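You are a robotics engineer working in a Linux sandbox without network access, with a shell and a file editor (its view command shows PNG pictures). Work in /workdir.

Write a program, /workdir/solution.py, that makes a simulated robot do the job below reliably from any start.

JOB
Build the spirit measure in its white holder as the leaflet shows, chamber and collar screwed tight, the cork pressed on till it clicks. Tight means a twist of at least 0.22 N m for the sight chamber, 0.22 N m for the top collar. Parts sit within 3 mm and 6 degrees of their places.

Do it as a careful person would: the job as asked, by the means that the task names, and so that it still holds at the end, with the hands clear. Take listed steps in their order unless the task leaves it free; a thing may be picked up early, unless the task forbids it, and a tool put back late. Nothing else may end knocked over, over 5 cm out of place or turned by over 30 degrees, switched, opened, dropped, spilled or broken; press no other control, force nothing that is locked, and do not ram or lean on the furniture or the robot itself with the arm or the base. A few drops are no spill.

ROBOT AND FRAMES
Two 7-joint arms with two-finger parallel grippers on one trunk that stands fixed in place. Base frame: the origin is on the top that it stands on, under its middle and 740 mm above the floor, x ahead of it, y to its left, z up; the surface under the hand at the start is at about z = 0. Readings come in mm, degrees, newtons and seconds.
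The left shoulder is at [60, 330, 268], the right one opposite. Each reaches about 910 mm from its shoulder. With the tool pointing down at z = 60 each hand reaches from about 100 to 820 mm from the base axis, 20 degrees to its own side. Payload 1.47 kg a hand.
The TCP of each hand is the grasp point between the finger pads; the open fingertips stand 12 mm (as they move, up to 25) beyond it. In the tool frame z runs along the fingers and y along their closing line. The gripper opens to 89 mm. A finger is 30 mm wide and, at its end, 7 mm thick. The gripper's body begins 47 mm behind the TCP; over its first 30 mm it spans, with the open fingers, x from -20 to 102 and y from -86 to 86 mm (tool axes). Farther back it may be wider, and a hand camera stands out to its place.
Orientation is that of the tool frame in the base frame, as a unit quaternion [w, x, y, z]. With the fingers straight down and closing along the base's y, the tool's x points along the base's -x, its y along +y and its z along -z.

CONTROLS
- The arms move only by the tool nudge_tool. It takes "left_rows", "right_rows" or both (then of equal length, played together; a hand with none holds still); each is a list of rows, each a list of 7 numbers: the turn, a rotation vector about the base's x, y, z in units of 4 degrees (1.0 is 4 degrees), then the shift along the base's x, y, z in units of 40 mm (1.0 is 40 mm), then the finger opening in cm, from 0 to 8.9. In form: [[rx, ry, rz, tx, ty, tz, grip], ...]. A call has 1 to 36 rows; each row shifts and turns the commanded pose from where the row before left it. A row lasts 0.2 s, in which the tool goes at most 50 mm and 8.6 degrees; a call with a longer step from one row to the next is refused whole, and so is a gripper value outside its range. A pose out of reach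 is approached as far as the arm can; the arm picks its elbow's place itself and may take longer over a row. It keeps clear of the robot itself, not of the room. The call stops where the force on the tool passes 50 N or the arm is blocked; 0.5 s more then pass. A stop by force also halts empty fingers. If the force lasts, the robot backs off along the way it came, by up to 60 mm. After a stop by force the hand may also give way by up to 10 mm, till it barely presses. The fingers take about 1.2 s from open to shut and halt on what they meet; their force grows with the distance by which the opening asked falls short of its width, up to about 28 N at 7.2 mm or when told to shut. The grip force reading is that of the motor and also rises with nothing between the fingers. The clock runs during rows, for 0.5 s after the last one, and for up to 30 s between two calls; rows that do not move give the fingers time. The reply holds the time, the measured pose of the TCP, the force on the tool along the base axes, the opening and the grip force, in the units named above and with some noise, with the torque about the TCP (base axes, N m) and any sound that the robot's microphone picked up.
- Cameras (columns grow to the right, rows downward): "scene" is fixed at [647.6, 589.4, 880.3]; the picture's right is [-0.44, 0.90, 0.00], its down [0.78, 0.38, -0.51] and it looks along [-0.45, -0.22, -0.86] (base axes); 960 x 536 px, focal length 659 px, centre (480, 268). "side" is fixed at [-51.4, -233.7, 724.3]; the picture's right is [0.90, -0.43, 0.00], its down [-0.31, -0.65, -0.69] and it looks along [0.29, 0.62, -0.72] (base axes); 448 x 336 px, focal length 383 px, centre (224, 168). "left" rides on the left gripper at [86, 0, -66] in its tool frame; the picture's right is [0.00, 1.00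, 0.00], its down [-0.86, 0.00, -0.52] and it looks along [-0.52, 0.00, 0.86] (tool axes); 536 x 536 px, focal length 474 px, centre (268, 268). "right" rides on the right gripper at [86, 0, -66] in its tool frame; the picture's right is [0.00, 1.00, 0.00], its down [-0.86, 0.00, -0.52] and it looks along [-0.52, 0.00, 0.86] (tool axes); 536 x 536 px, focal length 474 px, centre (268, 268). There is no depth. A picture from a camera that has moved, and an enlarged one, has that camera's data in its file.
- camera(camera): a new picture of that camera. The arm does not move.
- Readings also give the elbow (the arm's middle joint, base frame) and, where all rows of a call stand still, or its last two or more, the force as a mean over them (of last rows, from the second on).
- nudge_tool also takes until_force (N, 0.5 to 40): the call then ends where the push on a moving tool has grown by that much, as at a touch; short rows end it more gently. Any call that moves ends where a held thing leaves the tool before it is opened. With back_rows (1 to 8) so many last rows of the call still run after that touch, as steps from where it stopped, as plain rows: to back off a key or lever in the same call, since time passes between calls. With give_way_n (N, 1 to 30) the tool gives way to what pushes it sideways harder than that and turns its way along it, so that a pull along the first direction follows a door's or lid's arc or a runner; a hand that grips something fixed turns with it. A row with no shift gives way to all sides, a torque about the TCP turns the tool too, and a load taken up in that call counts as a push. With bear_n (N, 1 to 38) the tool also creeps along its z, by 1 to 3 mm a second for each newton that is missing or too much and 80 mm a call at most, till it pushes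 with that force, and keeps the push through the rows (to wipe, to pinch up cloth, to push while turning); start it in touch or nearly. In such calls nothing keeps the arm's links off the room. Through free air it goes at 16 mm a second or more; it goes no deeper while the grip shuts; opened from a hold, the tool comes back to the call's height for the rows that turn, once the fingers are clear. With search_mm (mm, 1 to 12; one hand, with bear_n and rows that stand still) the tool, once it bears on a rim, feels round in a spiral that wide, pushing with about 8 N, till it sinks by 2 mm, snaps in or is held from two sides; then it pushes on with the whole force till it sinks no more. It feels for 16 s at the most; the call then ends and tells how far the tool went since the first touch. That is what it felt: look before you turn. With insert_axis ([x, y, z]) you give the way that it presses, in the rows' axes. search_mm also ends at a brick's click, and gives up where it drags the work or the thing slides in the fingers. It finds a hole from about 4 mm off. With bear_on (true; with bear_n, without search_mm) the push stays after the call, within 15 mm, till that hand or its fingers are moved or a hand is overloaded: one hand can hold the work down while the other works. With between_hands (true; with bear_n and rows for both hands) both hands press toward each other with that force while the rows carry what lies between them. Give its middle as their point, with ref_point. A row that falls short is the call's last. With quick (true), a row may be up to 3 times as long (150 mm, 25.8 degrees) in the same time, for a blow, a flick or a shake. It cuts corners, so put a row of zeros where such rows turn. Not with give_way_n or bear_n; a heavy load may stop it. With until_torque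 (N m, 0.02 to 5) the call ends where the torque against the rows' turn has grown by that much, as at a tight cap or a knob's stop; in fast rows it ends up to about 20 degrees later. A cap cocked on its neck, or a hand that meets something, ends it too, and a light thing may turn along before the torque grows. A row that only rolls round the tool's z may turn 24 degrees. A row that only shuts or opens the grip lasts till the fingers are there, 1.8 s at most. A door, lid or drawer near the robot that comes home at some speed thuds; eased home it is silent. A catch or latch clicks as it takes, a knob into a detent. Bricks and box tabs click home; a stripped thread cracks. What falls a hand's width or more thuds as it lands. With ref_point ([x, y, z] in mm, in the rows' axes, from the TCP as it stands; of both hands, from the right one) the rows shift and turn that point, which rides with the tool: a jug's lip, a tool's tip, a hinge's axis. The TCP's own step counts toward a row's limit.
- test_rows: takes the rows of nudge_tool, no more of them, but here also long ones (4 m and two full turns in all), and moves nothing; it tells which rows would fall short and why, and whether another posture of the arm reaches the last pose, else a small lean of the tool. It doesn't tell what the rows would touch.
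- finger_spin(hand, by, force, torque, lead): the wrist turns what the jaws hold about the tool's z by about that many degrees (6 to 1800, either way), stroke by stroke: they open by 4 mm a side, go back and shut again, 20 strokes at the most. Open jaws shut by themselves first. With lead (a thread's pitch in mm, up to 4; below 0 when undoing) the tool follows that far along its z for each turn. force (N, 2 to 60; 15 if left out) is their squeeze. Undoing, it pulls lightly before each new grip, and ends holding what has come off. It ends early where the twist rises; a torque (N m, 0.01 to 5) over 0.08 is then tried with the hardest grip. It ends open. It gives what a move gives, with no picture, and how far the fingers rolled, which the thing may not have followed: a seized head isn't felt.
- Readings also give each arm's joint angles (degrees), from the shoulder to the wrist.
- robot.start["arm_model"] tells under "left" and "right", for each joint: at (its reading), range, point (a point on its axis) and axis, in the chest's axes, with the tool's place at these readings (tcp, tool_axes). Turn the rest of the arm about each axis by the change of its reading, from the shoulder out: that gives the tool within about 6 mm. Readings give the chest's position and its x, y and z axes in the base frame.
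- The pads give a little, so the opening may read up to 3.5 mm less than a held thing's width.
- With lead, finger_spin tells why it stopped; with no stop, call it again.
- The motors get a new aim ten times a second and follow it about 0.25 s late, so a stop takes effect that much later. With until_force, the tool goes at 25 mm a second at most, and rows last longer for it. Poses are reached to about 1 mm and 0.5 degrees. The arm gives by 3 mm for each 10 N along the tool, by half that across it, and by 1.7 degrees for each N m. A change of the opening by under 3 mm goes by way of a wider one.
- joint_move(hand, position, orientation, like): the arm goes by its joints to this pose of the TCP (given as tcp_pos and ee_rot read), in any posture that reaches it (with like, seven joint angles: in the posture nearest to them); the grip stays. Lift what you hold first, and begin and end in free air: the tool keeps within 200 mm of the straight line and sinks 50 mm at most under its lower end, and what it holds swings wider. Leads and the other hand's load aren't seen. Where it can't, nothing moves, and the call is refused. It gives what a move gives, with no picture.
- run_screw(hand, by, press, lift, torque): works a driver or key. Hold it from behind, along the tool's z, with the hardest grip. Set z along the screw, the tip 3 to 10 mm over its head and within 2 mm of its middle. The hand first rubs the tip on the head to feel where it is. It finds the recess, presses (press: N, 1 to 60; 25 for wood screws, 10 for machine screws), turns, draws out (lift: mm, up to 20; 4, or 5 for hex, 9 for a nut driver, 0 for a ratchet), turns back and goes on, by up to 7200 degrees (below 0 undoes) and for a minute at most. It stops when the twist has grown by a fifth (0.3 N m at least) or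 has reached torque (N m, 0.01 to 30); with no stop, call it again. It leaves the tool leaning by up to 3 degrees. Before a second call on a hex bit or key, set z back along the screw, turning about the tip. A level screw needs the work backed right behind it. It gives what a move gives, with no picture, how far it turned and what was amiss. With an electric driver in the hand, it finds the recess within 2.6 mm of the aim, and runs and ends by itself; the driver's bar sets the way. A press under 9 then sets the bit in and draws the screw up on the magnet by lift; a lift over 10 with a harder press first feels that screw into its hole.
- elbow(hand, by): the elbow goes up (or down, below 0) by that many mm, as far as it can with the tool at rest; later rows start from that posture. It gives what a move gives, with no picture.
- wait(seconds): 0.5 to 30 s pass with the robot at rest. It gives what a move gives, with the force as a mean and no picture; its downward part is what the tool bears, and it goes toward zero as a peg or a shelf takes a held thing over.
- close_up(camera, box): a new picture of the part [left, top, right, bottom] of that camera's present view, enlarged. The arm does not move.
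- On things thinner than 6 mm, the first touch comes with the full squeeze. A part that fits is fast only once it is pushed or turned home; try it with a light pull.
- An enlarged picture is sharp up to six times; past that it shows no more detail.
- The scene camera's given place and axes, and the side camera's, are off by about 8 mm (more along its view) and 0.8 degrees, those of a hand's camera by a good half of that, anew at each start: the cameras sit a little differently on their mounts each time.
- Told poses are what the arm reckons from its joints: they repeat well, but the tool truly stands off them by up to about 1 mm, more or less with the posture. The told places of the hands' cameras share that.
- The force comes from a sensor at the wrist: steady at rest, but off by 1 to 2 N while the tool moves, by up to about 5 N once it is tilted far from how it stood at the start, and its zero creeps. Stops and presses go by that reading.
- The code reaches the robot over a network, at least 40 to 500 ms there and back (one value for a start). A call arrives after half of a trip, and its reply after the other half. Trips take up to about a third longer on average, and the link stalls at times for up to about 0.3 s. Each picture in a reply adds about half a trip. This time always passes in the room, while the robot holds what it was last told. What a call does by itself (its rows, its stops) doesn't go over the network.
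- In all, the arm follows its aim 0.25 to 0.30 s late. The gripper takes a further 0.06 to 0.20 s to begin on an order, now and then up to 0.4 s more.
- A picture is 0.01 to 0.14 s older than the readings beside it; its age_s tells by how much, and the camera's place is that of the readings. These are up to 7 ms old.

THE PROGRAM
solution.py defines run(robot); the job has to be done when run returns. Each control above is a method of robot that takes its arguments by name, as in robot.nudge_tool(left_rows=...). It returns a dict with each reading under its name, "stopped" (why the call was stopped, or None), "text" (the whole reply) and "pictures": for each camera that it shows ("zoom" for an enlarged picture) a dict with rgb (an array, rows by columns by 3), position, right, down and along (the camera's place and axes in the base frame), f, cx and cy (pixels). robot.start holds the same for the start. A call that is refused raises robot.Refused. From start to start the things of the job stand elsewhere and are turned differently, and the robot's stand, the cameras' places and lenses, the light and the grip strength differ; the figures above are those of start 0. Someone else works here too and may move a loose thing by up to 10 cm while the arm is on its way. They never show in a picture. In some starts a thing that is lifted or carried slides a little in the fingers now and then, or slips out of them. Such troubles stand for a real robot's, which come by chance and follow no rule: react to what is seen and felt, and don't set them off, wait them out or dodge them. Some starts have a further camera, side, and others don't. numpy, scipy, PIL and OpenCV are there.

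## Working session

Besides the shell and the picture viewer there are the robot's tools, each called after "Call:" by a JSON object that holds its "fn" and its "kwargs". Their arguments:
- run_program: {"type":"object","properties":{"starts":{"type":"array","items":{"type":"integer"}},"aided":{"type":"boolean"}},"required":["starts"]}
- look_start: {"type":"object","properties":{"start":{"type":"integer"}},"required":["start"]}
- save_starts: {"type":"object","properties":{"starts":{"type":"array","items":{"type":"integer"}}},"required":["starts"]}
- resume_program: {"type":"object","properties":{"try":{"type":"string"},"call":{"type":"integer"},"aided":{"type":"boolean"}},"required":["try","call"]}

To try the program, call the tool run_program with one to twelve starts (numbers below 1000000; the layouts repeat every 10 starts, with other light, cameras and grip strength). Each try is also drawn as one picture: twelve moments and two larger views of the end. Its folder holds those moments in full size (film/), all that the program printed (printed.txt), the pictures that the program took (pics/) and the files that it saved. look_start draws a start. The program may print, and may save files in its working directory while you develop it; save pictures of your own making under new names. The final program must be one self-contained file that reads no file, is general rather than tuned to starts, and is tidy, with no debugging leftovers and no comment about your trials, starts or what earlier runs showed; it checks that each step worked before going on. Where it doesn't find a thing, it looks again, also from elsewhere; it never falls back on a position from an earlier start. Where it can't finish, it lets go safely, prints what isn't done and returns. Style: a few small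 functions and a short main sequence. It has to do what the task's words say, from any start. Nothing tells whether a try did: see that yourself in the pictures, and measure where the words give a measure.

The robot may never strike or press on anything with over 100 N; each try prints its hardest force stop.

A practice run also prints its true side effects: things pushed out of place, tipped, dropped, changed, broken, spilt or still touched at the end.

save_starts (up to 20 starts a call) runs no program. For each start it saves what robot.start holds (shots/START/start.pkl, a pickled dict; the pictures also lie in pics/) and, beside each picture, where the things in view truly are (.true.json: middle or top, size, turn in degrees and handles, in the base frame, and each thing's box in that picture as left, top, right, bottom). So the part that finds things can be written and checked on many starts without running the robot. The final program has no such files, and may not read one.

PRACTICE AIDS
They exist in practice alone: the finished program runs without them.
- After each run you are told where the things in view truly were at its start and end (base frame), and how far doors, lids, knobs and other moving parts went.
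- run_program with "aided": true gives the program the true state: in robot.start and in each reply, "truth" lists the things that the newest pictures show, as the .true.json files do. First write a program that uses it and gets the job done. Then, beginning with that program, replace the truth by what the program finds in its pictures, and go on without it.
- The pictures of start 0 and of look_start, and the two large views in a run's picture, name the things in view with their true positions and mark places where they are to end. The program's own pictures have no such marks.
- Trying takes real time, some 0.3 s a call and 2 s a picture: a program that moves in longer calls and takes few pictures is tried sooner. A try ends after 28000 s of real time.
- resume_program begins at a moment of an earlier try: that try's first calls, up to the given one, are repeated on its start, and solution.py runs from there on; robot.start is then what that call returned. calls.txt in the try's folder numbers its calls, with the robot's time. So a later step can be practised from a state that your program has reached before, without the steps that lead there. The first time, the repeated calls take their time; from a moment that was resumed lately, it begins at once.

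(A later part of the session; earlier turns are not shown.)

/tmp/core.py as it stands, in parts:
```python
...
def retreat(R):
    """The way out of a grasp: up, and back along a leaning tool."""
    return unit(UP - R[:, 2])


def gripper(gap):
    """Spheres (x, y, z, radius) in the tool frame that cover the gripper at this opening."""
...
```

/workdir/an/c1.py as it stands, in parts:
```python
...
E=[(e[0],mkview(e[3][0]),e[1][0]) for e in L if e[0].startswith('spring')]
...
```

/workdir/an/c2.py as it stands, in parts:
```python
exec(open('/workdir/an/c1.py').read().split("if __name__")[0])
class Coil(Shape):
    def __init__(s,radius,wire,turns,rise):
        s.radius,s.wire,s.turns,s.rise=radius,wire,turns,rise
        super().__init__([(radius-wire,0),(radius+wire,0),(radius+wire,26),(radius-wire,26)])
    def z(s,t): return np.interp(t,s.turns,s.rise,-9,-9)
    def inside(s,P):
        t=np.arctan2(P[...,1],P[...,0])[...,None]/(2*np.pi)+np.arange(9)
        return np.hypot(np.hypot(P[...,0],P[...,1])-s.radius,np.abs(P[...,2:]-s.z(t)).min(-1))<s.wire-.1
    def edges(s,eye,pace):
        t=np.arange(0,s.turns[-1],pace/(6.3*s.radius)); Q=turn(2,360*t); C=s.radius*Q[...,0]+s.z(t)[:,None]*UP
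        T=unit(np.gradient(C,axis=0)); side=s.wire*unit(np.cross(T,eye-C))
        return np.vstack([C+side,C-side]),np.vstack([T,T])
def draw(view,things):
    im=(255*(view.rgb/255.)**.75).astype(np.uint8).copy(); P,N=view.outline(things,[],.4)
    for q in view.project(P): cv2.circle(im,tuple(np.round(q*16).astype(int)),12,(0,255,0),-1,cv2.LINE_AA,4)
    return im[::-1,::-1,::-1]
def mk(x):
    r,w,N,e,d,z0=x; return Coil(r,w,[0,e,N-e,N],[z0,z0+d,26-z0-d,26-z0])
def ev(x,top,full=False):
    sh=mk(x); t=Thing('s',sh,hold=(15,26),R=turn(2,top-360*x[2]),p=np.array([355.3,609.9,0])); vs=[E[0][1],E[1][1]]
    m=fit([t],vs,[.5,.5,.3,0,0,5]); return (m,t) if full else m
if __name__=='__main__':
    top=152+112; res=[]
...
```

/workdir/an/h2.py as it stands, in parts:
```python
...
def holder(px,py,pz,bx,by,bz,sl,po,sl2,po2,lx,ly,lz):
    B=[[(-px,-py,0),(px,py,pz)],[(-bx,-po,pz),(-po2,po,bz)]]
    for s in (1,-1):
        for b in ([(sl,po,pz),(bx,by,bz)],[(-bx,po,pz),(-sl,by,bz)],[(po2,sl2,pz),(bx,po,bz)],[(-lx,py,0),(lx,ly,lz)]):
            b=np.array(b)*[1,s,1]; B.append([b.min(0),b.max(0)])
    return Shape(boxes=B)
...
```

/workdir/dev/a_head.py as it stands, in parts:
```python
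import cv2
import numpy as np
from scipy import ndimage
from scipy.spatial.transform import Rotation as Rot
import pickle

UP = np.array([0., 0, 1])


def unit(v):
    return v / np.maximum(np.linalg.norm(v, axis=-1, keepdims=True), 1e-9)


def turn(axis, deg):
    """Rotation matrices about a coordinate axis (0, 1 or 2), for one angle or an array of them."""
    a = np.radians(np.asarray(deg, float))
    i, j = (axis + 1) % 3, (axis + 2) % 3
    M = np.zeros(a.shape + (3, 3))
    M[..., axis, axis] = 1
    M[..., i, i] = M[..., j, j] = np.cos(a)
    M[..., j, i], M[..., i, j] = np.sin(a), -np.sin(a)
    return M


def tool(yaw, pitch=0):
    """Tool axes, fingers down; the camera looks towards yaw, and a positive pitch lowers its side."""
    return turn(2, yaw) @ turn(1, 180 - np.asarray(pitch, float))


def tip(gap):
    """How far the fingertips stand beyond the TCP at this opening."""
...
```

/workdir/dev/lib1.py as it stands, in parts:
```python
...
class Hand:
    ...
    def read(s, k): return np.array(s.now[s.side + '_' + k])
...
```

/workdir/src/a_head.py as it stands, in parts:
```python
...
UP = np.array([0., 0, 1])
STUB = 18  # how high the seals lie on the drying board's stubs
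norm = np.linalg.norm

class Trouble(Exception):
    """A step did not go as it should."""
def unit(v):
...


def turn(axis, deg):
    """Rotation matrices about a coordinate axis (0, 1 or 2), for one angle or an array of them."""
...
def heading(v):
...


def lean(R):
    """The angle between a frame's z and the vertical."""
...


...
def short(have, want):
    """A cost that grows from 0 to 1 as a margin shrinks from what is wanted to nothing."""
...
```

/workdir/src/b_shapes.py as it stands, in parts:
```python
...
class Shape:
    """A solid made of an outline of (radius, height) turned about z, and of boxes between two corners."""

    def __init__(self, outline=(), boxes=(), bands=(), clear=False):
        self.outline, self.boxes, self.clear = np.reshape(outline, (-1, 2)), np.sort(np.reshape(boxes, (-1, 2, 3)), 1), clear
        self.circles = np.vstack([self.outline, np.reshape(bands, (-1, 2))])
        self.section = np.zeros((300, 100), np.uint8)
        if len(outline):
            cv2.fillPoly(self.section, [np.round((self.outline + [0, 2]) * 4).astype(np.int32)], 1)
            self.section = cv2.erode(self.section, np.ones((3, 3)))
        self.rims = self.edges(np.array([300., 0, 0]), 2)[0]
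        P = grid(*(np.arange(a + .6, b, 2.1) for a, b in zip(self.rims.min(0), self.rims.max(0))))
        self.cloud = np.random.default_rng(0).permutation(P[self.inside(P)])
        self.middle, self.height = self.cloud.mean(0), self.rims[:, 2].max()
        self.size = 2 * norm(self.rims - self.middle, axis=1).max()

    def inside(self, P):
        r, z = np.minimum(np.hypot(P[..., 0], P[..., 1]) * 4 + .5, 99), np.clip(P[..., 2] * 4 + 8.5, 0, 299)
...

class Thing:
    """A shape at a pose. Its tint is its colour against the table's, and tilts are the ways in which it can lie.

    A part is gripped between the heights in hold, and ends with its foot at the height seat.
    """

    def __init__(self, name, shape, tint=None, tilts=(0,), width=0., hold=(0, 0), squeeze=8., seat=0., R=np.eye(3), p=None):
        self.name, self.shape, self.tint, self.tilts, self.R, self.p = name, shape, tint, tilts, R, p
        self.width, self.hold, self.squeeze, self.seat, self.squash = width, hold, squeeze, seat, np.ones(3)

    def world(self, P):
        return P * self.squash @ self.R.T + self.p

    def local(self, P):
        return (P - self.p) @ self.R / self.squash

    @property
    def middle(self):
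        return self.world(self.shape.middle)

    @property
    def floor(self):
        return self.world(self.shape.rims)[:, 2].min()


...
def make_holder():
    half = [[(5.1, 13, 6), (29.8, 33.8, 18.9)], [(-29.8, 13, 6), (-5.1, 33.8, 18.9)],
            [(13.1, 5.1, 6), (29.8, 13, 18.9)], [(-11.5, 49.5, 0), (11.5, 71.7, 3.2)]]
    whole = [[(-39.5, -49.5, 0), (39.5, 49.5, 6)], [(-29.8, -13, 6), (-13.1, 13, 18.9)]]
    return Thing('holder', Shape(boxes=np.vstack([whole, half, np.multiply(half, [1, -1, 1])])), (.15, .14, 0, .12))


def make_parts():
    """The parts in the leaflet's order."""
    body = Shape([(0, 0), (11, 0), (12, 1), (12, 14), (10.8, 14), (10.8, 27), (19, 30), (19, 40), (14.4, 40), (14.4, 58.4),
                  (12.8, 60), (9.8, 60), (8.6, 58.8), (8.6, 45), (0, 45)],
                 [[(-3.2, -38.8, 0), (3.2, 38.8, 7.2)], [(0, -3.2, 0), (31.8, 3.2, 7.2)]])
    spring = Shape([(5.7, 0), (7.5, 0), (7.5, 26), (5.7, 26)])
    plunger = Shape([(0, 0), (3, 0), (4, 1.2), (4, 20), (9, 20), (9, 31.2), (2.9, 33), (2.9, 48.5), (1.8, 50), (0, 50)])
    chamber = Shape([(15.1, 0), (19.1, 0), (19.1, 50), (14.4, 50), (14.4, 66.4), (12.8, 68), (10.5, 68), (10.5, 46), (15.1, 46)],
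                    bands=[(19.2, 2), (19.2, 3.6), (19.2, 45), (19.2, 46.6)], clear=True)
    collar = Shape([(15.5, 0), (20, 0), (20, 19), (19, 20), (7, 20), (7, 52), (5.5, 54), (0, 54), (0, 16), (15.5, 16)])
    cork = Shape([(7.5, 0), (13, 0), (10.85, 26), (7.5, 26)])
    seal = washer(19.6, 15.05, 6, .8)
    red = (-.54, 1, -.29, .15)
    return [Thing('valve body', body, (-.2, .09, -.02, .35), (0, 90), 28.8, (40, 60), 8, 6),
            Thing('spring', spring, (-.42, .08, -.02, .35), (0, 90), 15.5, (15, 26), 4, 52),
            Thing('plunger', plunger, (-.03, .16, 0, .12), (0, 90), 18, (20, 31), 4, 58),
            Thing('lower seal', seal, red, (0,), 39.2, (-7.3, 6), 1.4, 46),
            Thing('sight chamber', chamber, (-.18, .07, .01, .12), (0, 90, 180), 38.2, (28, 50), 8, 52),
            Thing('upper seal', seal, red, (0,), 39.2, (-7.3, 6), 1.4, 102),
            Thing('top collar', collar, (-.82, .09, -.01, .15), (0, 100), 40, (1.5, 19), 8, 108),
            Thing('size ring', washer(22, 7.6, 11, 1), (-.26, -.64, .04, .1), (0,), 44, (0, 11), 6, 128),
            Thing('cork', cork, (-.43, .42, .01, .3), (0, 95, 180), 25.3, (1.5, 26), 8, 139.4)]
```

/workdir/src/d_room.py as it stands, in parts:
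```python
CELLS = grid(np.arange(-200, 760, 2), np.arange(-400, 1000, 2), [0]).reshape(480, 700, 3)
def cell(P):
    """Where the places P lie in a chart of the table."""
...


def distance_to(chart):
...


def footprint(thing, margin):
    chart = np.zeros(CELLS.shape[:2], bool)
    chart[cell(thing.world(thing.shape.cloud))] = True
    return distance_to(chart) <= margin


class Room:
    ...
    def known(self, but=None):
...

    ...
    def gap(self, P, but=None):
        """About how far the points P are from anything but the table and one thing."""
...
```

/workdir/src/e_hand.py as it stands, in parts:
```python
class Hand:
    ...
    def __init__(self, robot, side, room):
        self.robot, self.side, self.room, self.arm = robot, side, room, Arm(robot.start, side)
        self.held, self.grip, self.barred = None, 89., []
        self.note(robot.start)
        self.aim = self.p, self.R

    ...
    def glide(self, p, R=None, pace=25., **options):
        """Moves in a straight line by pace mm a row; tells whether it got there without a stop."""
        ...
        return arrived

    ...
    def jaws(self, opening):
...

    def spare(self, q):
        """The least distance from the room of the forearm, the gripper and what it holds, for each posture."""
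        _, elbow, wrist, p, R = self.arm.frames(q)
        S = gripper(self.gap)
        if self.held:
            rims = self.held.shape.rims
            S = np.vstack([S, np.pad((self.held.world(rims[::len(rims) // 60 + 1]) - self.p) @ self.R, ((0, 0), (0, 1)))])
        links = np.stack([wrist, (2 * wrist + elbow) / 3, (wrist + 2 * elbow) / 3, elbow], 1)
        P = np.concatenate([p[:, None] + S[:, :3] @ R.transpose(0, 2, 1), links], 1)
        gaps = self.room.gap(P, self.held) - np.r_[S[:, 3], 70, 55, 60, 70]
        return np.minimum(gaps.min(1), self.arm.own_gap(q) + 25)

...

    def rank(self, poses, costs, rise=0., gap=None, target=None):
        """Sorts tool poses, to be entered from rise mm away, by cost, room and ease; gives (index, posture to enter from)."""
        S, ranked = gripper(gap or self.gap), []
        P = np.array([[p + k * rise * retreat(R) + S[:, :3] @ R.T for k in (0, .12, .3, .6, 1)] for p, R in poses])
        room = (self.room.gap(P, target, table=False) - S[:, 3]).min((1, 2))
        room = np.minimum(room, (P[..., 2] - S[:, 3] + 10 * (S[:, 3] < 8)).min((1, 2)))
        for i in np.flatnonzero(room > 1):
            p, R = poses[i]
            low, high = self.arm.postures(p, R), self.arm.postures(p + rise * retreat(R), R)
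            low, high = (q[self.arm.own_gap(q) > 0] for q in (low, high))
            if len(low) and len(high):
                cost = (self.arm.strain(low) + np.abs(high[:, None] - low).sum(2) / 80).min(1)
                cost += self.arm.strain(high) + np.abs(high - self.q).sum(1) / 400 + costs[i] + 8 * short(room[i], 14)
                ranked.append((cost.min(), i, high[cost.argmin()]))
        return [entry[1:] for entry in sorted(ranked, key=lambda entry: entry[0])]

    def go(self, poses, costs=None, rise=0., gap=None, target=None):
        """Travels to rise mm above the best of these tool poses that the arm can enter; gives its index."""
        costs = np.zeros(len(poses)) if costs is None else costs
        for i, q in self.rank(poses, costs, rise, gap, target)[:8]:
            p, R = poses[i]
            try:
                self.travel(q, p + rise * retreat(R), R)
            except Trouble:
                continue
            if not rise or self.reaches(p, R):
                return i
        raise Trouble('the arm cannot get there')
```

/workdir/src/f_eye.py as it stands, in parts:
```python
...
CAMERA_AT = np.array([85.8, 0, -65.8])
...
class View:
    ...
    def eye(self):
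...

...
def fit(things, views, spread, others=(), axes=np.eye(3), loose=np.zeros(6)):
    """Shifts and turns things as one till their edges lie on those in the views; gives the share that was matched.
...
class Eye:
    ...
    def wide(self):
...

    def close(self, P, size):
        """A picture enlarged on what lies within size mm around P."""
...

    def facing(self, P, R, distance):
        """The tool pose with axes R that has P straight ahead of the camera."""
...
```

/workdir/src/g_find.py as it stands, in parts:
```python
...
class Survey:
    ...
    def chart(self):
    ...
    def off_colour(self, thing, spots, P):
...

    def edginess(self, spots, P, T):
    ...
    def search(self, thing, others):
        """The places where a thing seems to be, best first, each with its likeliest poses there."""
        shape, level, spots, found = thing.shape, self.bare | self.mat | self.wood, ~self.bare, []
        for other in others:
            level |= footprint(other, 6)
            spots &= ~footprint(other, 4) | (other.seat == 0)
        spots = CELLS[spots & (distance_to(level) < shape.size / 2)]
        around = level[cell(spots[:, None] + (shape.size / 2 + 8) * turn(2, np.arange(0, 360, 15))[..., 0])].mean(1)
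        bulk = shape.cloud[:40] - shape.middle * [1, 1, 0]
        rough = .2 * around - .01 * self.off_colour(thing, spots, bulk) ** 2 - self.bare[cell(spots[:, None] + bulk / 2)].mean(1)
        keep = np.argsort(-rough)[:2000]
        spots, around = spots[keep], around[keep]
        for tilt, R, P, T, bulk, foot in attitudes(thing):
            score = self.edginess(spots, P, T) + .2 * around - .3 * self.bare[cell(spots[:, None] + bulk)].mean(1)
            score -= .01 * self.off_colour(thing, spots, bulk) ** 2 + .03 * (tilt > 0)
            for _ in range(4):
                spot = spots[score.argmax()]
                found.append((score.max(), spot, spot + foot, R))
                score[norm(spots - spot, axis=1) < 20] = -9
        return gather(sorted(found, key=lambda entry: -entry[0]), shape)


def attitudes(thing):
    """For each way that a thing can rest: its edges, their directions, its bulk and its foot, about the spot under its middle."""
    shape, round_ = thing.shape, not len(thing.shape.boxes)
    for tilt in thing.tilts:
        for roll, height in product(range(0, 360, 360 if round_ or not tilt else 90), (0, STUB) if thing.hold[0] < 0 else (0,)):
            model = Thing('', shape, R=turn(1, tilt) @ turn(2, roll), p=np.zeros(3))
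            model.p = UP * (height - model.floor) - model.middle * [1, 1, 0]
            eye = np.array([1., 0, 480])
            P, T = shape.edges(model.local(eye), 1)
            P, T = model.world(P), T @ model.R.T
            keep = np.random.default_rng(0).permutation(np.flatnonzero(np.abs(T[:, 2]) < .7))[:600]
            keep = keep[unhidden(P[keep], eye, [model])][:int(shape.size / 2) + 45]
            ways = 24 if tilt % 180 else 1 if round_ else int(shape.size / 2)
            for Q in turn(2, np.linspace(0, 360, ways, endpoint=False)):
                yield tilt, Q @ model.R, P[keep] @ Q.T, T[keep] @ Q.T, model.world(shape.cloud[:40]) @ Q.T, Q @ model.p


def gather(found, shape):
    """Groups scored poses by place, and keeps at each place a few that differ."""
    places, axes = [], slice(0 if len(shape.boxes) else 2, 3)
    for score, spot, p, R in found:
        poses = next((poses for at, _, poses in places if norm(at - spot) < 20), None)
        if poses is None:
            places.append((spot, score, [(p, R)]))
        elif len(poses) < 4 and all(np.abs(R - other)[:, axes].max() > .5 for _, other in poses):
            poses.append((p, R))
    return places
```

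View /tmp/m1.png

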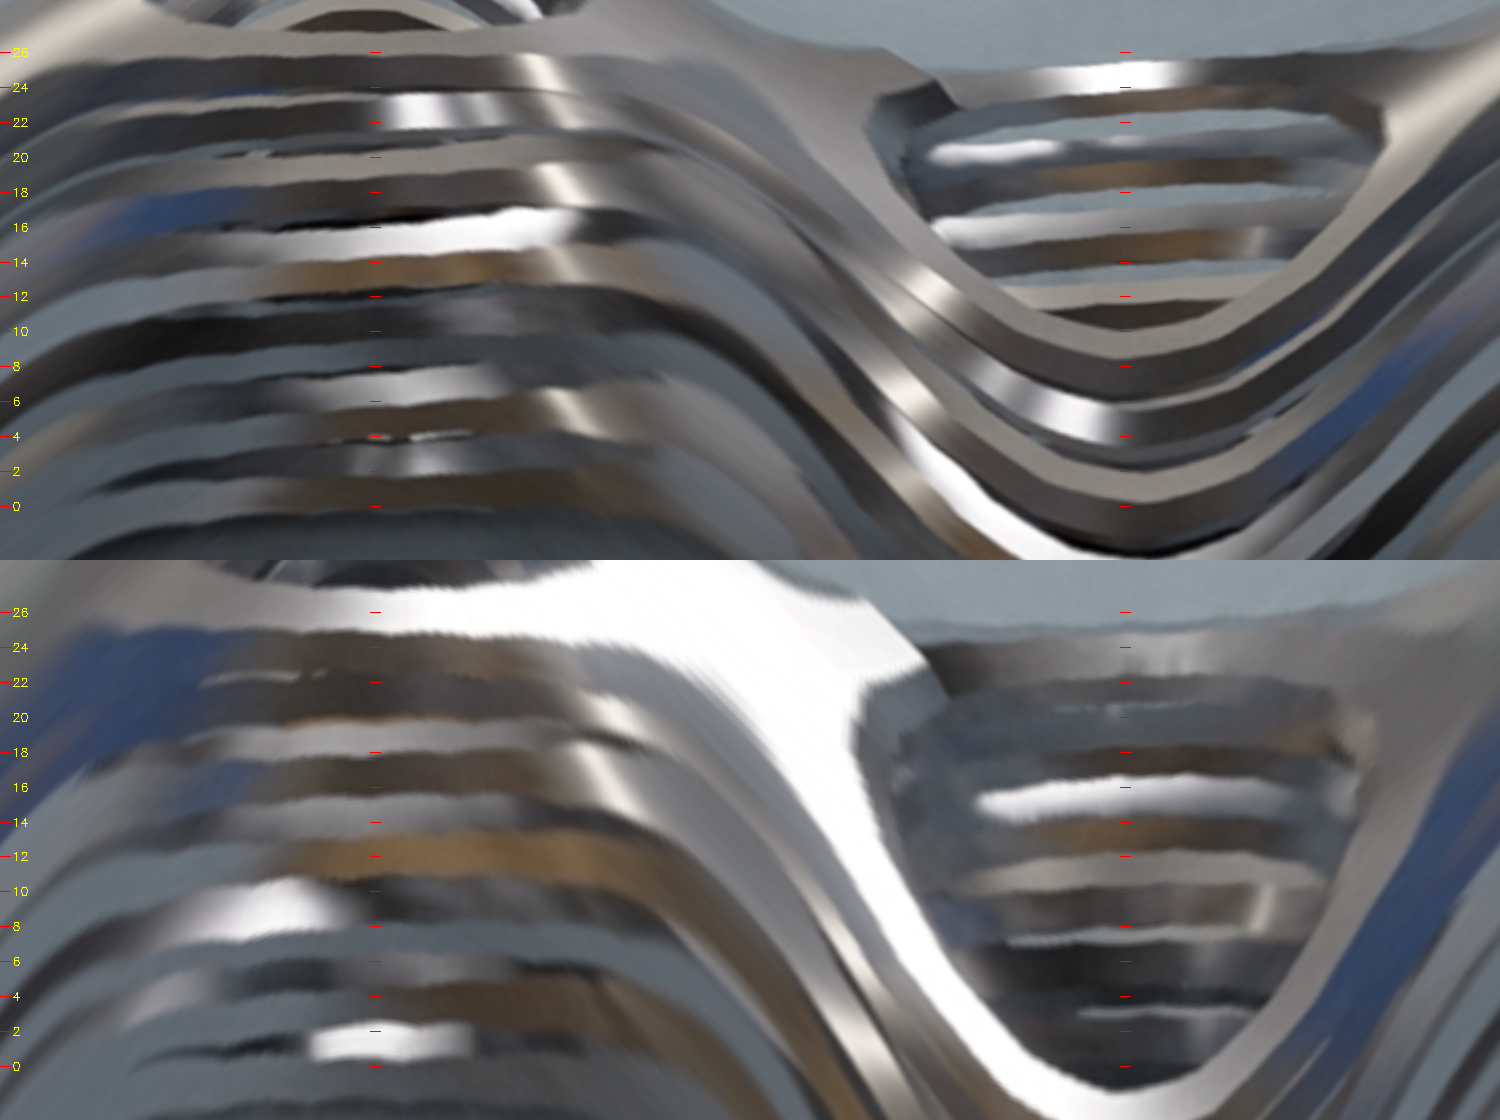

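```bash
cd /workdir; cat > an/c4.py <<'EOF'
exec(open('/workdir/an/c2.py').read().split("if __name__=='__main__':\n    top")[0])
def ev(x,full=False):
    sh=mk(x); ms=[]; ts=[]
    for vs,p,sp,dy in (([E[0][1],E[1][1]],(356.8,609.05,0),[.4,.4,.3,0,0,4],0),([E[2][1]],(357,609,71.8),[1,1,1,1,1,4],0),([E[3][1]],(305.3,449.3,105.5),[1,1,1,1,1,4],-15)):
        t=Thing('s',sh,hold=(15,26),R=turn(2,152+130+dy-360*x[2]),p=np.array(p,float)); ms.append(fit([t],vs,sp)); ts.append(t)
    return (ms,ts) if full else 2*ms[0]+ms[1]+ms[2]
x=np.array([6.65,.88,7,.65,0.0,.9]); best=ev(x); print(best)
for it in range(4):
    for k,st in enumerate((.08,.06,.08,.08,.2,.15)):
        for sg in (1,-1):
            y=x.copy(); y[k]+=sg*st; m=ev(y)
            if m>best: best,x=m,y; break
ms,ts=ev(x,True); print(best,x,ms,[(t.p,lean(t.R).round(1),heading(t.R[:,0]).round()) for t in ts])
cv2.imwrite('/tmp/m1.png',np.hstack([draw(E[1][1],ts[:1]),draw(E[2][1],ts[1:2]),draw(E[3][1],ts[2:])]))
for y in range(0,360,30):
    t=Thing('s',mk(x),hold=(15,26),R=turn(2,y),p=np.array([356,609.,0])); m=fit([t],[E[0][1],E[1][1]],[2,2,2,3,3,20]); print(y,round(m,2),t.p,lean(t.R).round(1),heading(t.R[:,0]).round())
EOF
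OMP_NUM_THREADS=1 timeout 560 python3 an/c4.py
```

```text
1.7064967533192812
2.2364742086333576 [ 6.49  1.    6.84  0.57 -0.2   1.2 ] [0.5400273626522368, 0.5604815266096588, 0.595904826959516] [(array([356.07, 609.52,   1.34]), np.float64(0.0), np.float64(-31.0)), (array([356.56, 609.86,  73.37]), np.float64(0.2), np.float64(-25.0)), (array([304.36, 450.64, 108.2 ]), np.float64(3.3), np.float64(-41.0))]
0 0.41 [358.39 608.34   0.09] 4.0 -16.0
30 0.47 [355.92 609.49  -1.58] 0.2 49.0
60 0.48 [356.1  609.52  -1.16] 0.5 87.0
90 0.39 [355.83 609.84   0.84] 1.3 56.0
120 0.46 [355.95 609.55  -0.77] 0.1 127.0
150 0.49 [355.76 609.61   0.2 ] 0.6 -160.0
180 0.53 [355.7  609.75   0.8 ] 1.1 -108.0
210 0.55 [355.73 609.68   0.99] 0.9 -89.0
240 0.56 [355.84 609.58   1.16] 0.5 -69.0
270 0.57 [355.89 609.58   1.25] 0.3 -61.0
300 0.56 [355.91 609.56   1.32] 0.2 -55.0
330 0.57 [355.93 609.55   1.4 ] 0.1 -48.0
```

View /tmp/m1.png

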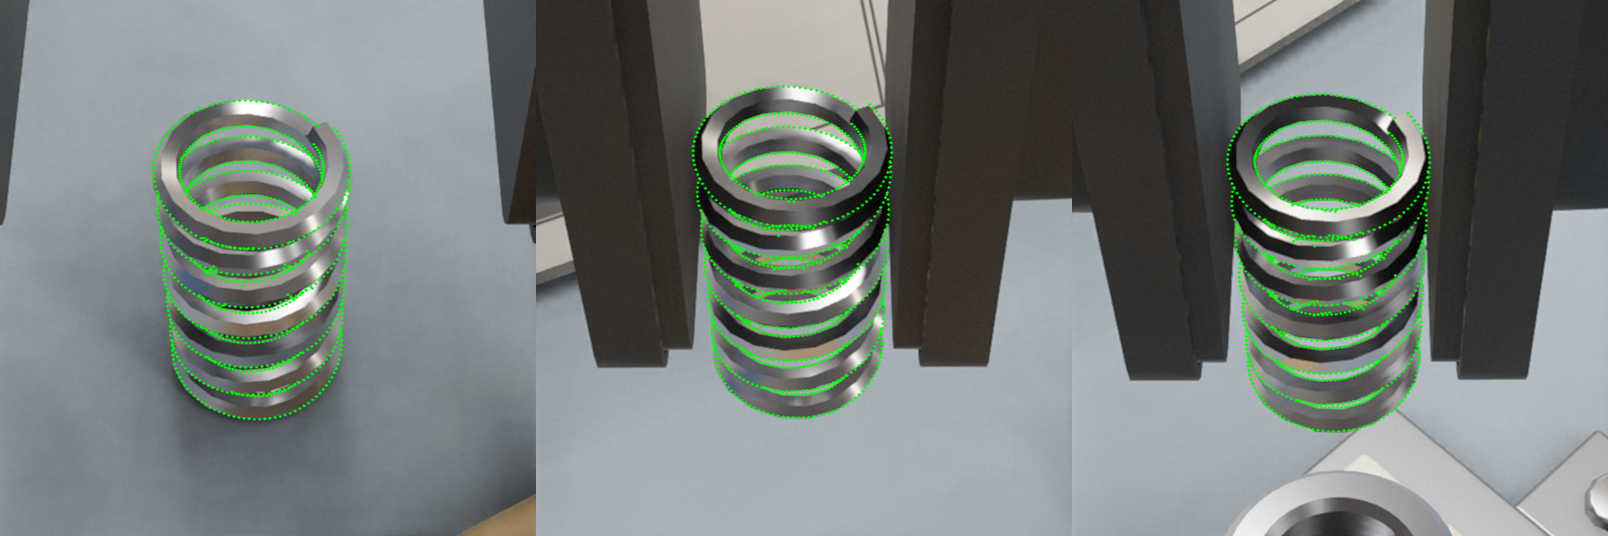

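```bash
cd /workdir; cat > an/c5.py <<'EOF'
exec(open('/workdir/an/c2.py').read().split("if __name__=='__main__':\n    top")[0])
def mk(x):
    r,w,N,e,z0,z1=x; return Coil(r,w,[0,e,N-e,N],[z0,z0,z1,z1])
def ev(x,full=False):
    sh=mk(x); ms=[]; ts=[]
    for vs,p,sp,dy in (([E[0][1],E[1][1]],(356.6,609.2,0),[.5,.5,0,0,0,15],0),([E[2][1]],(357,609,71.8),[1,1,.3,1,1,15],0),([E[3][1]],(305.3,449.3,106),[1,1,.5,1,1,15],-15)):
        t=Thing('s',sh,hold=(15,26),R=turn(2,152+130+dy-360*x[2]),p=np.array(p,float)); ms.append(fit([t],vs,sp)); ts.append(t)
    return (ms,ts) if full else 3*ms[0]+ms[1]+ms[2]
x=np.array([6.6,1.,6.85,.55,1.1,25.3]); best=ev(x); print(best)
for it in range(4):
    for k,st in enumerate((.05,.04,.05,.06,.15,.15)):
        for sg in (1,-1):
            y=x.copy(); y[k]+=sg*st; m=ev(y)
            if m>best: best,x=m,y; break
ms,ts=ev(x,True); print(best,x,ms,[(t.p,lean(t.R).round(1),heading(t.R[:,0]).round()) for t in ts])
for y in range(0,360,45):
    t=Thing('s',mk(x),hold=(15,26),R=turn(2,y),p=np.array([356,609.,0])); m=fit([t],[E[0][1],E[1][1]],[2,2,2,3,3,40]); print(y,round(m,2),t.p,lean(t.R).round(1),heading(t.R[:,0]).round())
EOF
OMP_NUM_THREADS=1 timeout 560 python3 an/c5.py
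```

```text
2.5253175435718322
2.8170262066190936 [ 6.45  1.04  6.85  0.61  1.55 25.6 ] [0.5479321857672377, 0.5777198835361554, 0.5955111884264295] [(array([356.25, 609.39,   0.  ]), np.float64(0.0), np.float64(-75.0)), (array([356.92, 609.65,  72.17]), np.float64(0.6), np.float64(-50.0)), (array([304.62, 450.37, 107.04]), np.float64(2.8), np.float64(-58.0))]
0 0.59 [356.07 609.48   0.64] 0.3 -57.0
45 0.47 [356.23 609.45  -1.84] 0.7 92.0
90 0.4 [355.9  609.77   0.11] 0.8 41.0
135 0.39 [355.85 609.8    0.24] 1.0 54.0
180 0.57 [356.01 609.53   0.44] 0.0 -74.0
225 0.58 [356.05 609.51   0.55] 0.2 -65.0
270 0.58 [356.06 609.5    0.6 ] 0.2 -60.0
315 0.57 [356.06 609.48   0.62] 0.3 -58.0
```

```bash
cd /workdir; python3 - <<'EOF'
s=open('src/b_shapes.py').read()
s=s.replace('''    """A solid made of an outline of (radius, height) turned about z, and of boxes between two corners."""

    def __init__(self, outline=(), boxes=(), bands=(), clear=False):
        self.outline, self.boxes, self.clear = np.reshape(outline, (-1, 2)), np.sort(np.reshape(boxes, (-1, 2, 3)), 1), clear
        self.circles = np.vstack([self.outline, np.reshape(bands, (-1, 2))])
''','''    """A solid made of an outline of (radius, height) turned about z, and of boxes between two corners.

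    Bands are painted circles, and rolls are turns about z in which it looks much the same.
    """

    def __init__(self, outline=(), boxes=(), bands=(), clear=False, rolls=(0,)):
        self.outline, self.boxes = np.reshape(outline, (-1, 2)), np.sort(np.reshape(boxes, (-1, 2, 3)), 1)
        self.circles, self.clear, self.rolls = np.vstack([self.outline, np.reshape(bands, (-1, 2))]), clear, rolls
''')
s=s.replace('''class Thing:''','''class Coil(Shape):
    """A spring of round wire with flat end turns."""

    def __init__(self, radius, wire, turns, height):
        self.radius, self.wire = radius, wire
        self.turns, self.rise = (0, .6, turns - .6, turns), (wire, wire, height - wire, height - wire)
        super().__init__(rolls=(0, 120, 240))

    def inside(self, P):
        t = np.arctan2(P[..., 1:2], P[..., :1]) / (2 * np.pi) + np.arange(self.turns[-1] + 1)
        above = np.abs(P[..., 2:] - np.interp(t, self.turns, self.rise, -9, -9)).min(-1)
        return np.hypot(norm(P[..., :2], axis=-1) - self.radius, above) < self.wire - .1

    def edges(self, eye, pace):
        t = np.arange(0, self.turns[-1], pace / (6.3 * self.radius))
        P = self.radius * turn(2, 360 * t)[..., 0] + np.interp(t, self.turns, self.rise)[:, None] * UP
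        T = unit(np.gradient(P, axis=0))
        side = self.wire * unit(np.cross(T, eye - P))
        return np.vstack([P + side, P - side]), np.vstack([T, T])


class Thing:''')
s=s.replace("spring = Shape([(5.7, 0), (7.5, 0), (7.5, 26), (5.7, 26)])\n    plunger","plunger")
s=s.replace("Thing('spring', spring, (-.42, .08, -.02, .35), (0, 90), 15.5,","Thing('spring', Coil(6.5, 1, 6.85, 26), (-.41, .07, -.01, .27), (0, 90), 15,")
s=s.replace("[(0, -3.2, 0), (31.8, 3.2, 7.2)]])","[(0, -3.2, 0), (31.8, 3.2, 7.2)]], rolls=(0, 90, 180, 270))")
s=s.replace("np.multiply(half, [1, -1, 1])])), (.15, .14, 0, .12))","np.multiply(half, [1, -1, 1])]), rolls=(0, 180)), (.15, .13, 0, .15))")
for a,b in [("(-.54, 1, -.29, .15)","(-.56, 1, -.31, .14)"),("(-.2, .09, -.02, .35)","(-.2, .09, -.02, .28)"),("(-.03, .16, 0, .12)","(-.02, .16, 0, .15)"),("(-.18, .07, .01, .12)","(-.19, .07, .01, .15)"),("(-.82, .09, -.01, .15)","(-.82, .1, -.01, .2)"),("(-.26, -.64, .04, .1)","(-.28, -.6, .03, .18)"),("(-.43, .42, .01, .3)","(-.47, .44, .02, .31)")]:
    assert a in s,a; s=s.replace(a,b)
open('src/b_shapes.py','w').write(s)

s=open('src/d_room.py').read()
s=s.replace("    return distance_to(chart) <= margin","    return ndimage.binary_fill_holes(distance_to(chart) <= margin)")
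open('src/d_room.py','w').write(s)

s=open('src/e_hand.py').read()
s=s.replace("self.held, self.grip, self.barred = None, 89., []","self.held, self.grip = None, 89.")
s=s.replace("gaps = self.room.gap(P, self.held) - np.r_[S[:, 3], 70, 55, 60, 70]","gaps = np.minimum(self.room.gap(P, self.held), P[..., 2] - 65) - np.r_[S[:, 3], 70, 55, 60, 70]")
s=s.replace("self.room.gap(P, target, table=False)","self.room.gap(P, target)")
open('src/e_hand.py','w').write(s)

s=open('src/g_find.py').read()
old=s[s.index("        bulk = shape.cloud[:40] - shape.middle"):s.index("        keep = np.argsort(-rough)")]
s=s.replace(old,'''        _, _, P, T, bulk, _ = next(attitudes(thing))
        rough = self.edginess(spots, P, T) + .2 * around - .01 * self.off_colour(thing, spots, bulk) ** 2
        rough -= self.bare[cell(spots[:, None] + bulk / 2)].mean(1)
''')
s=s.replace("(0, STUB) if thing.hold[0] < 0","(STUB, 0) if thing.hold[0] < 0")
old=s[s.index("def gather("):]
s=s.replace(old,'''def gather(found):
    """Groups scored poses by place, and keeps at each place a few whose axes point different ways."""
    places = []
    for score, spot, p, R in sorted(found, key=lambda entry: -entry[0]):
        poses = next((poses for at, _, poses in places if norm(at - spot) < 20), None)
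        if poses is None:
            places.append((spot, score, [(p, R)]))
        elif len(poses) < 3 and all(R[:, 2] @ other[:, 2] < .8 for _, other in poses):
            poses.append((p, R))
    return places


''')
s=s.replace("gather(sorted(found, key=lambda entry: -entry[0]), shape)","gather(found)")
open('src/g_find.py','w').write(s)
EOF
cat > src/h_look.py <<'EOF'
def overviews(eye, offset):
    """Wide views from two arcs about the arm's base."""
    views = []
    for radius, bearing in ((250, 78), (440, 52), (250, 26), (440, 17), (440, -18), (250, -26), (440, -53), (250, -78)):
        spot = eye.hand.arm.shoulder * [1, 1, 0] + turn(2, bearing + offset)[:, 0] * (radius + 3 * abs(offset))
        try:
            eye.hand.go([eye.facing(spot, tool(yaw, -28), 480) for yaw in range(0, 360, 30)])
        except Trouble:
            continue
        views.append(eye.wide())
    if len(views) < 3:
        raise Trouble('the table cannot be looked over')
    return views


def look_round(eye, thing, distances):
    """Close views of a thing, each from another side."""
    views, ways = [], np.array(list(product(range(0, 360, 30), (0, -20, 20))))
    costs = np.abs(ways[:, 1]) / 12
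    for distance in distances:
        poses = [eye.facing(thing.middle, tool(*way), distance) for way in ways]
        sights = thing.middle + np.linspace(.2, 1, 12)[:, None, None] * [p + R @ CAMERA_AT - thing.middle for p, R in poses]
        chosen = eye.hand.go(poses, costs + 5 * short(np.maximum(eye.hand.room.gap(sights, thing).min(0), 0), 20))
        views.append(eye.close(thing.middle, thing.shape.size + 22))
        costs = costs + 40 * short(np.abs((ways[:, 0] - ways[chosen, 0] + 180) % 360 - 180), 100)
    return views


def best_fit(thing, poses, views, others, spread, **options):
    """Fits a thing from each pose and each of its look-alike rolls, and leaves it at the best; gives the match."""
    tried = []
    for p, R in poses:
        for roll in thing.shape.rolls:
            thing.p, thing.R = p, R @ turn(2, roll)
            tried.append((fit([thing], views, spread, others, thing.R, **options), thing.p, thing.R))
        match, thing.p, thing.R = max(tried, key=lambda entry: entry[0])
        if match > SURE:
            break
    return fit([thing], views, np.divide(spread, 2), others, thing.R, **options)


def freedom(part, shift, rise, tilt):
    """A spread for fitting a part along its own axes."""
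    return [shift, shift, rise, tilt, tilt, {1: 0, 3: 30, 4: 4}[len(part.shape.rolls)]]


def upright(part):
    """The least turn that stands a part upright."""
    return Rot.align_vectors([UP], [part.R[:, 2]])[0].as_matrix()


def rest(part):
    """Takes a part that is nearly upright, or nearly on the table, the holder's plate or a stub, to be so."""
    if lean(part.R) < 3:
        part.R = upright(part) @ part.R
    levels = np.array([0, 6, STUB]) - part.floor
    part.p = part.p + UP * levels[np.abs(levels) < 2.5].sum()


def inspect(eye, part, poses, others):
    """Looks at a part from two sides, where it is thought to be in one of these poses; gives the match."""
    part.p, part.R = poses[0]
    match = best_fit(part, poses, look_round(eye, part, (210, 210)), others, freedom(part, 3, 3, 5))
    rest(part)
    return match


def find_holder(eye, holder, survey):
    """Finds the holder, and on it how the camera truly sits on the hand."""
    for _, _, poses in survey.search(holder, [])[:3]:
        holder.p, holder.R = poses[0]
        views = look_round(eye, holder, (210, 260, 210, 260)) + [overview.view for overview in survey.views]
        if best_fit(holder, poses, views, [], [3, 3, 0, 0, 0, 3], loose=[3, 3, 5, .4, .4, .4]) > LIKELY:
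            return survey.chart()
        eye.mount[:], holder.p = 0, None
    raise Trouble('the holder was not found')


def find_part(eye, part, survey, others, hunches):
    """Finds a part by the survey or at a hunch (a pose), unless the survey shows it where it was."""
    places, found = [poses for _, _, poses in survey.search(part, others)[:4]], [(LIKELY, None, part.R)]
    if part.p is not None and not hunches:
        if any(norm(p - part.p) < 4 for poses in places[:2] for p, _ in poses):
            return
    for poses in [[pose] for pose in hunches] + places:
        try:
            found.append((inspect(eye, part, poses, others), part.p, part.R))
        except Trouble:
            continue
        if found[-1][0] > SURE:
            break
    _, part.p, part.R = max(found, key=lambda entry: entry[0])


EOF
cat > src/i_grip.py <<'EOF'
# ---------------------------------------------------------------- taking and putting

def grasp(part, R):
    """The pose for gripping a part with the tool axes R, as far down on it as its hold and its support allow."""
    z, axis = tip(part.width), part.R[:, 2]
    corners = np.array([[11, 0, z - 4], [-11, 0, z - 4]]) @ R.T
    p = part.p - R @ [9 * np.clip(-3 * R[2, 0], -1, 1), 0, z - 10]
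    start = part.hold[0] if lean(part.R) < 45 else max(0, np.mean(part.hold) - 20)
    p = p + axis * (start + 5.5 - ((p + corners - part.p) @ axis).min())
    return p + UP * max(0, max(part.floor + min(start, 0) + 5.5, 4.3) - (p + corners)[:, 2].min()), R


def grips(part):
    """Tool axes that can take a part, with the angles at which they meet its axis."""
    yaws = heading(part.R[:, 2]) + np.arange(0, 360, 15) if lean(part.R) > 1 else np.arange(0, 360, 15)
    ways = [(upright(part).T @ tool(yaw, pitch), pitch) for yaw, pitch in product(yaws, (0, 10, 20, 30, -10, -20, -30, -44, -58))]
    return [(R, pitch) for R, pitch in ways if abs(R[2, 1]) < .2 and lean(R) > 118]


def check_grip(eye, part, view=None):
    """Measures how the part sits in the fingers."""
    hand, view = eye.hand, view or eye.close(part.middle, part.shape.size + 16)
    if part.hold[0] < 0:
        axis = part.R[:, 2]
        across = unit(np.cross(hand.R[:, 1], axis))
        part.R, part.squash[1] = np.c_[across, np.cross(axis, across), axis], hand.gap / 38.9
    elif hand.gap < part.width - part.squeeze + 1:
        raise Trouble(f'the {part.name} is not in the fingers')
    pose, tried = (part.p, part.R), []
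    for spread in ([1.2, .4, 1.5, .5, 3, 0], [4, .5, 6, 1, 14, 0]):
        part.p, part.R = pose
        fit([part], [view], spread, axes=hand.R)
        tried.append((fit([part], [view], freedom(part, .3, .3, .5), axes=part.R), part.p, part.R))
        if tried[0][0] > SURE:
            break
    match, part.p, part.R = max(tried, key=lambda entry: entry[0])
    if match < LIKELY:
        raise Trouble(f'the {part.name} is not seen in the fingers')


def pick(eye, part):
    """Takes a part up; tells whether it is held along its axis."""
    hand, ways = eye.hand, grips(part)
    hand.jaws(part.width + 15)
    costs = [bool(pitch) * 5 + abs(pitch) / 20 for _, pitch in ways]
    R, pitch = ways[hand.go([grasp(part, R) for R, _ in ways], costs, 85, part)]
    p, _ = grasp(part, R)
    height = part.world(part.shape.rims)[:, 2].max() - (p + R @ gripper(hand.gap)[:, :3].T.clip(-99)[:, :1].ravel() * 0)[2]
    hand.glide(p + retreat(R) * (height + 26) / retreat(R)[2], R, 5, until_force=5)
    view = eye.close(part.middle, part.shape.size + 18)
    if fit([part], [view], [1.5, 1.5, .4, 0, 0, 2], hand.room.known(part)) < LIKELY:
        raise Trouble(f'the {part.name} is no longer where it was')
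    p, _ = grasp(part, R)
    hand.glide(p + retreat(R) * ((hand.p - p)[2] - 3) / retreat(R)[2], R)
    if not hand.glide(p, R, 3, until_force=4) and norm(hand.p - p) > 3:
        raise Trouble(f'something is in the way of the fingers at the {part.name}')
    hand.jaws(part.width - part.squeeze)
    part.p, hand.held = part.p - R[:, 1] * ((part.p - hand.p) @ R[:, 1]), part
    hand.glide(hand.aim[0] + UP * 14, pace=4)
    hand.glide(hand.aim[0] + retreat(R) * 70, pace=15)
    check_grip(eye, part)
    return not pitch


def onto(hand, foot, yaw=0):
    """The tool pose that has the held part upright with its foot there, turned by yaw."""
    Q = turn(2, yaw) @ upright(hand.held)
    return foot + Q @ (hand.p - hand.held.p), Q @ hand.R


def lower(hand, z, force=4):
    """Lowers the held part till its foot is at the height z or it meets something; gives how far it fell short."""
    for slack, pace in ((14, 4), (0, 1)):
        drop = hand.held.p[2] - z - slack
        if drop > 1 and not hand.glide(hand.aim[0] - UP * drop, pace=pace, until_force=force):
            break
    return hand.held.p[2] - z


def release(hand):
    part, hand.held = hand.held, None
    part.squash[1] = 1
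    hand.jaws(part.width + 15)


def rise(hand, by=75):
    hand.glide(hand.aim[0] + retreat(hand.R) * by, pace=15)


def set_down(eye):
    """Stands the held part upright on a free spot, where it can be taken from straight above."""
    hand, part, room = eye.hand, eye.hand.held, eye.hand.room
    taken = np.any([~room.bare] + [footprint(thing, 4) for thing in room.known(part)], 0)
    reach = norm(CELLS - hand.arm.shoulder * [1, 1, 0], axis=2)
    ease = np.minimum(distance_to(taken), 65) - 200 * np.maximum(0, np.abs(reach - 310) / 200 - .3) - norm(CELLS - part.p, axis=2) / 40
    spot = CELLS[np.unravel_index(ease.argmax(), ease.shape)]
    hand.go([onto(hand, spot, yaw) for yaw in range(0, 360, 15)], rise=50, target=part)
    check_grip(eye, part)
    hand.glide(*onto(hand, spot + UP * 14), pace=8)
    lower(hand, -1, 3)
    release(hand)
    rise(hand)
    rest(part)


EOF
python3 - <<'EOF'
s=open('/workdir/src/i_grip.py').read()
old=s[s.index("    height = part.world(part.shape.rims)"):s.index("    view = eye.close(part.middle, part.shape.size + 18)")]
s=s.replace(old,'''    way_in = retreat(R) / retreat(R)[2] * (part.world(part.shape.rims)[:, 2].max() + 28 - p[2])
    hand.glide(p + way_in, R, 5, until_force=5)
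''')
s=s.replace("    hand.glide(p + retreat(R) * ((hand.p - p)[2] - 3) / retreat(R)[2], R)\n","    hand.glide(p + way_in - 4 * retreat(R), R)\n")
open('/workdir/src/i_grip.py','w').write(s)
s=open('/workdir/src/a_head.py').read()
s=s.replace("norm = np.linalg.norm","SURE, LIKELY = .5, .37  # shares of a thing's edges that a picture has to show\nnorm = np.linalg.norm")
open('/workdir/src/a_head.py','w').write(s)
s=open('/workdir/src/e_hand.py').read()
s=s.replace("def rank(self, poses, costs, rise=0., gap=None, target=None):","def rank(self, poses, costs, rise, target):").replace("gripper(gap or self.gap), []","gripper(self.gap), []")
s=s.replace("def go(self, poses, costs=None, rise=0., gap=None, target=None):","def go(self, poses, costs=None, rise=0., target=None):").replace("self.rank(poses, costs, rise, gap, target)","self.rank(poses, costs, rise, target)")
open('/workdir/src/e_hand.py','w').write(s)
EOF
grep -n "finger_spin\|SPIN\|heard\|snap" runs/015_start1/printed.txt runs/017_start1/printed.txt | cut -c1-420 | head -14; grep -n "foot at" runs/01[145]_start1/printed.txt | cut -c1-100 | head -40
```

```text
runs/015_start1/printed.txt:3:SPIN 290.6 [303.7 449.8 107.7] 56.4 [-0.6  0.2 -0.1] [-11.  -30.9 -17.  166.  -13.1  43.7 -27.8] ['fingers rolled: 368.0', 'strokes: 5', 'stopped: the twist at the wrist rose to the torque asked for']
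runs/015_start1/printed.txt:85:SPIN 453.7 [301.7 454.4 149.3] 60.4 [-0.6  0.3 -0.2] [  22.1  -52.   -49.3  159.3  -39.4   65.7 -175.3] ['fingers rolled: 1110.0', 'strokes: 7']
runs/015_start1/printed.txt:88:SPIN 490.1 [301.6 453.9 149.6] 58.4 [-0.5  0.3 -0.3] [-12.6 -36.8 -16.6 161.8  -9.5  53.9 -32.2] ['fingers rolled: 183.0', 'strokes: 4', 'stopped: the twist at the wrist rose to the torque asked for']
runs/017_start1/printed.txt:12:foot [304.6  450.91 139.68] [-1.8 -0.3  3.4] [-0.03 -0.06  0.  ] None ['heard: snap']
runs/011_start1/printed.txt:34:   foot at [305.51 450.     6.13]
runs/011_start1/printed.txt:59:   foot at [305.61 449.65  50.45]
runs/011_start1/printed.txt:84:   foot at [305.58 450.01  57.  ]
runs/011_start1/printed.txt:110:   foot at [305.09 450.51  66.59]
runs/011_start1/printed.txt:112:   foot at [305.39 450.61  62.29]
runs/011_start1/printed.txt:114:   foot at [305.27 450.27  56.79]
runs/011_start1/printed.txt:116:   foot at [305.47 449.97  54.99]
runs/011_start1/printed.txt:142:   foot at [305.43 450.99  72.22]
runs/011_start1/printed.txt:144:   foot at [305.53 451.19  71.32]
runs/014_start1/printed.txt:21:   foot at [305.56 450.17  68.62]
runs/014_start1/printed.txt:23:   foot at [305.46 450.47  62.52]
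runs/014_start1/printed.txt:25:   foot at [305.46 450.47  57.72]
runs/014_start1/printed.txt:27:   foot at [305.26 450.47  53.92]
runs/014_start1/printed.txt:52:   foot at [304.87 450.4   71.33]
runs/014_start1/printed.txt:54:   foot at [305.32 450.5   61.03]
runs/015_start1/printed.txt:29:   foot at [305.07 450.48 124.54]
runs/015_start1/printed.txt:31:   foot at [304.8  450.64 118.74]
runs/015_start1/printed.txt:34:   foot at [305.17 450.58 113.04]
runs/015_start1/printed.txt:36:   foot at [305.   450.54 110.14]
runs/015_start1/printed.txt:80:   foot at [305.25 450.74 124.81]
runs/015_start1/printed.txt:82:   foot at [305.17 450.39 121.51]
runs/015_start1/printed.txt:136:   foot at [305.3  450.68 153.23]
runs/015_start1/printed.txt:161:   foot at [304.97 450.86 139.68]
```

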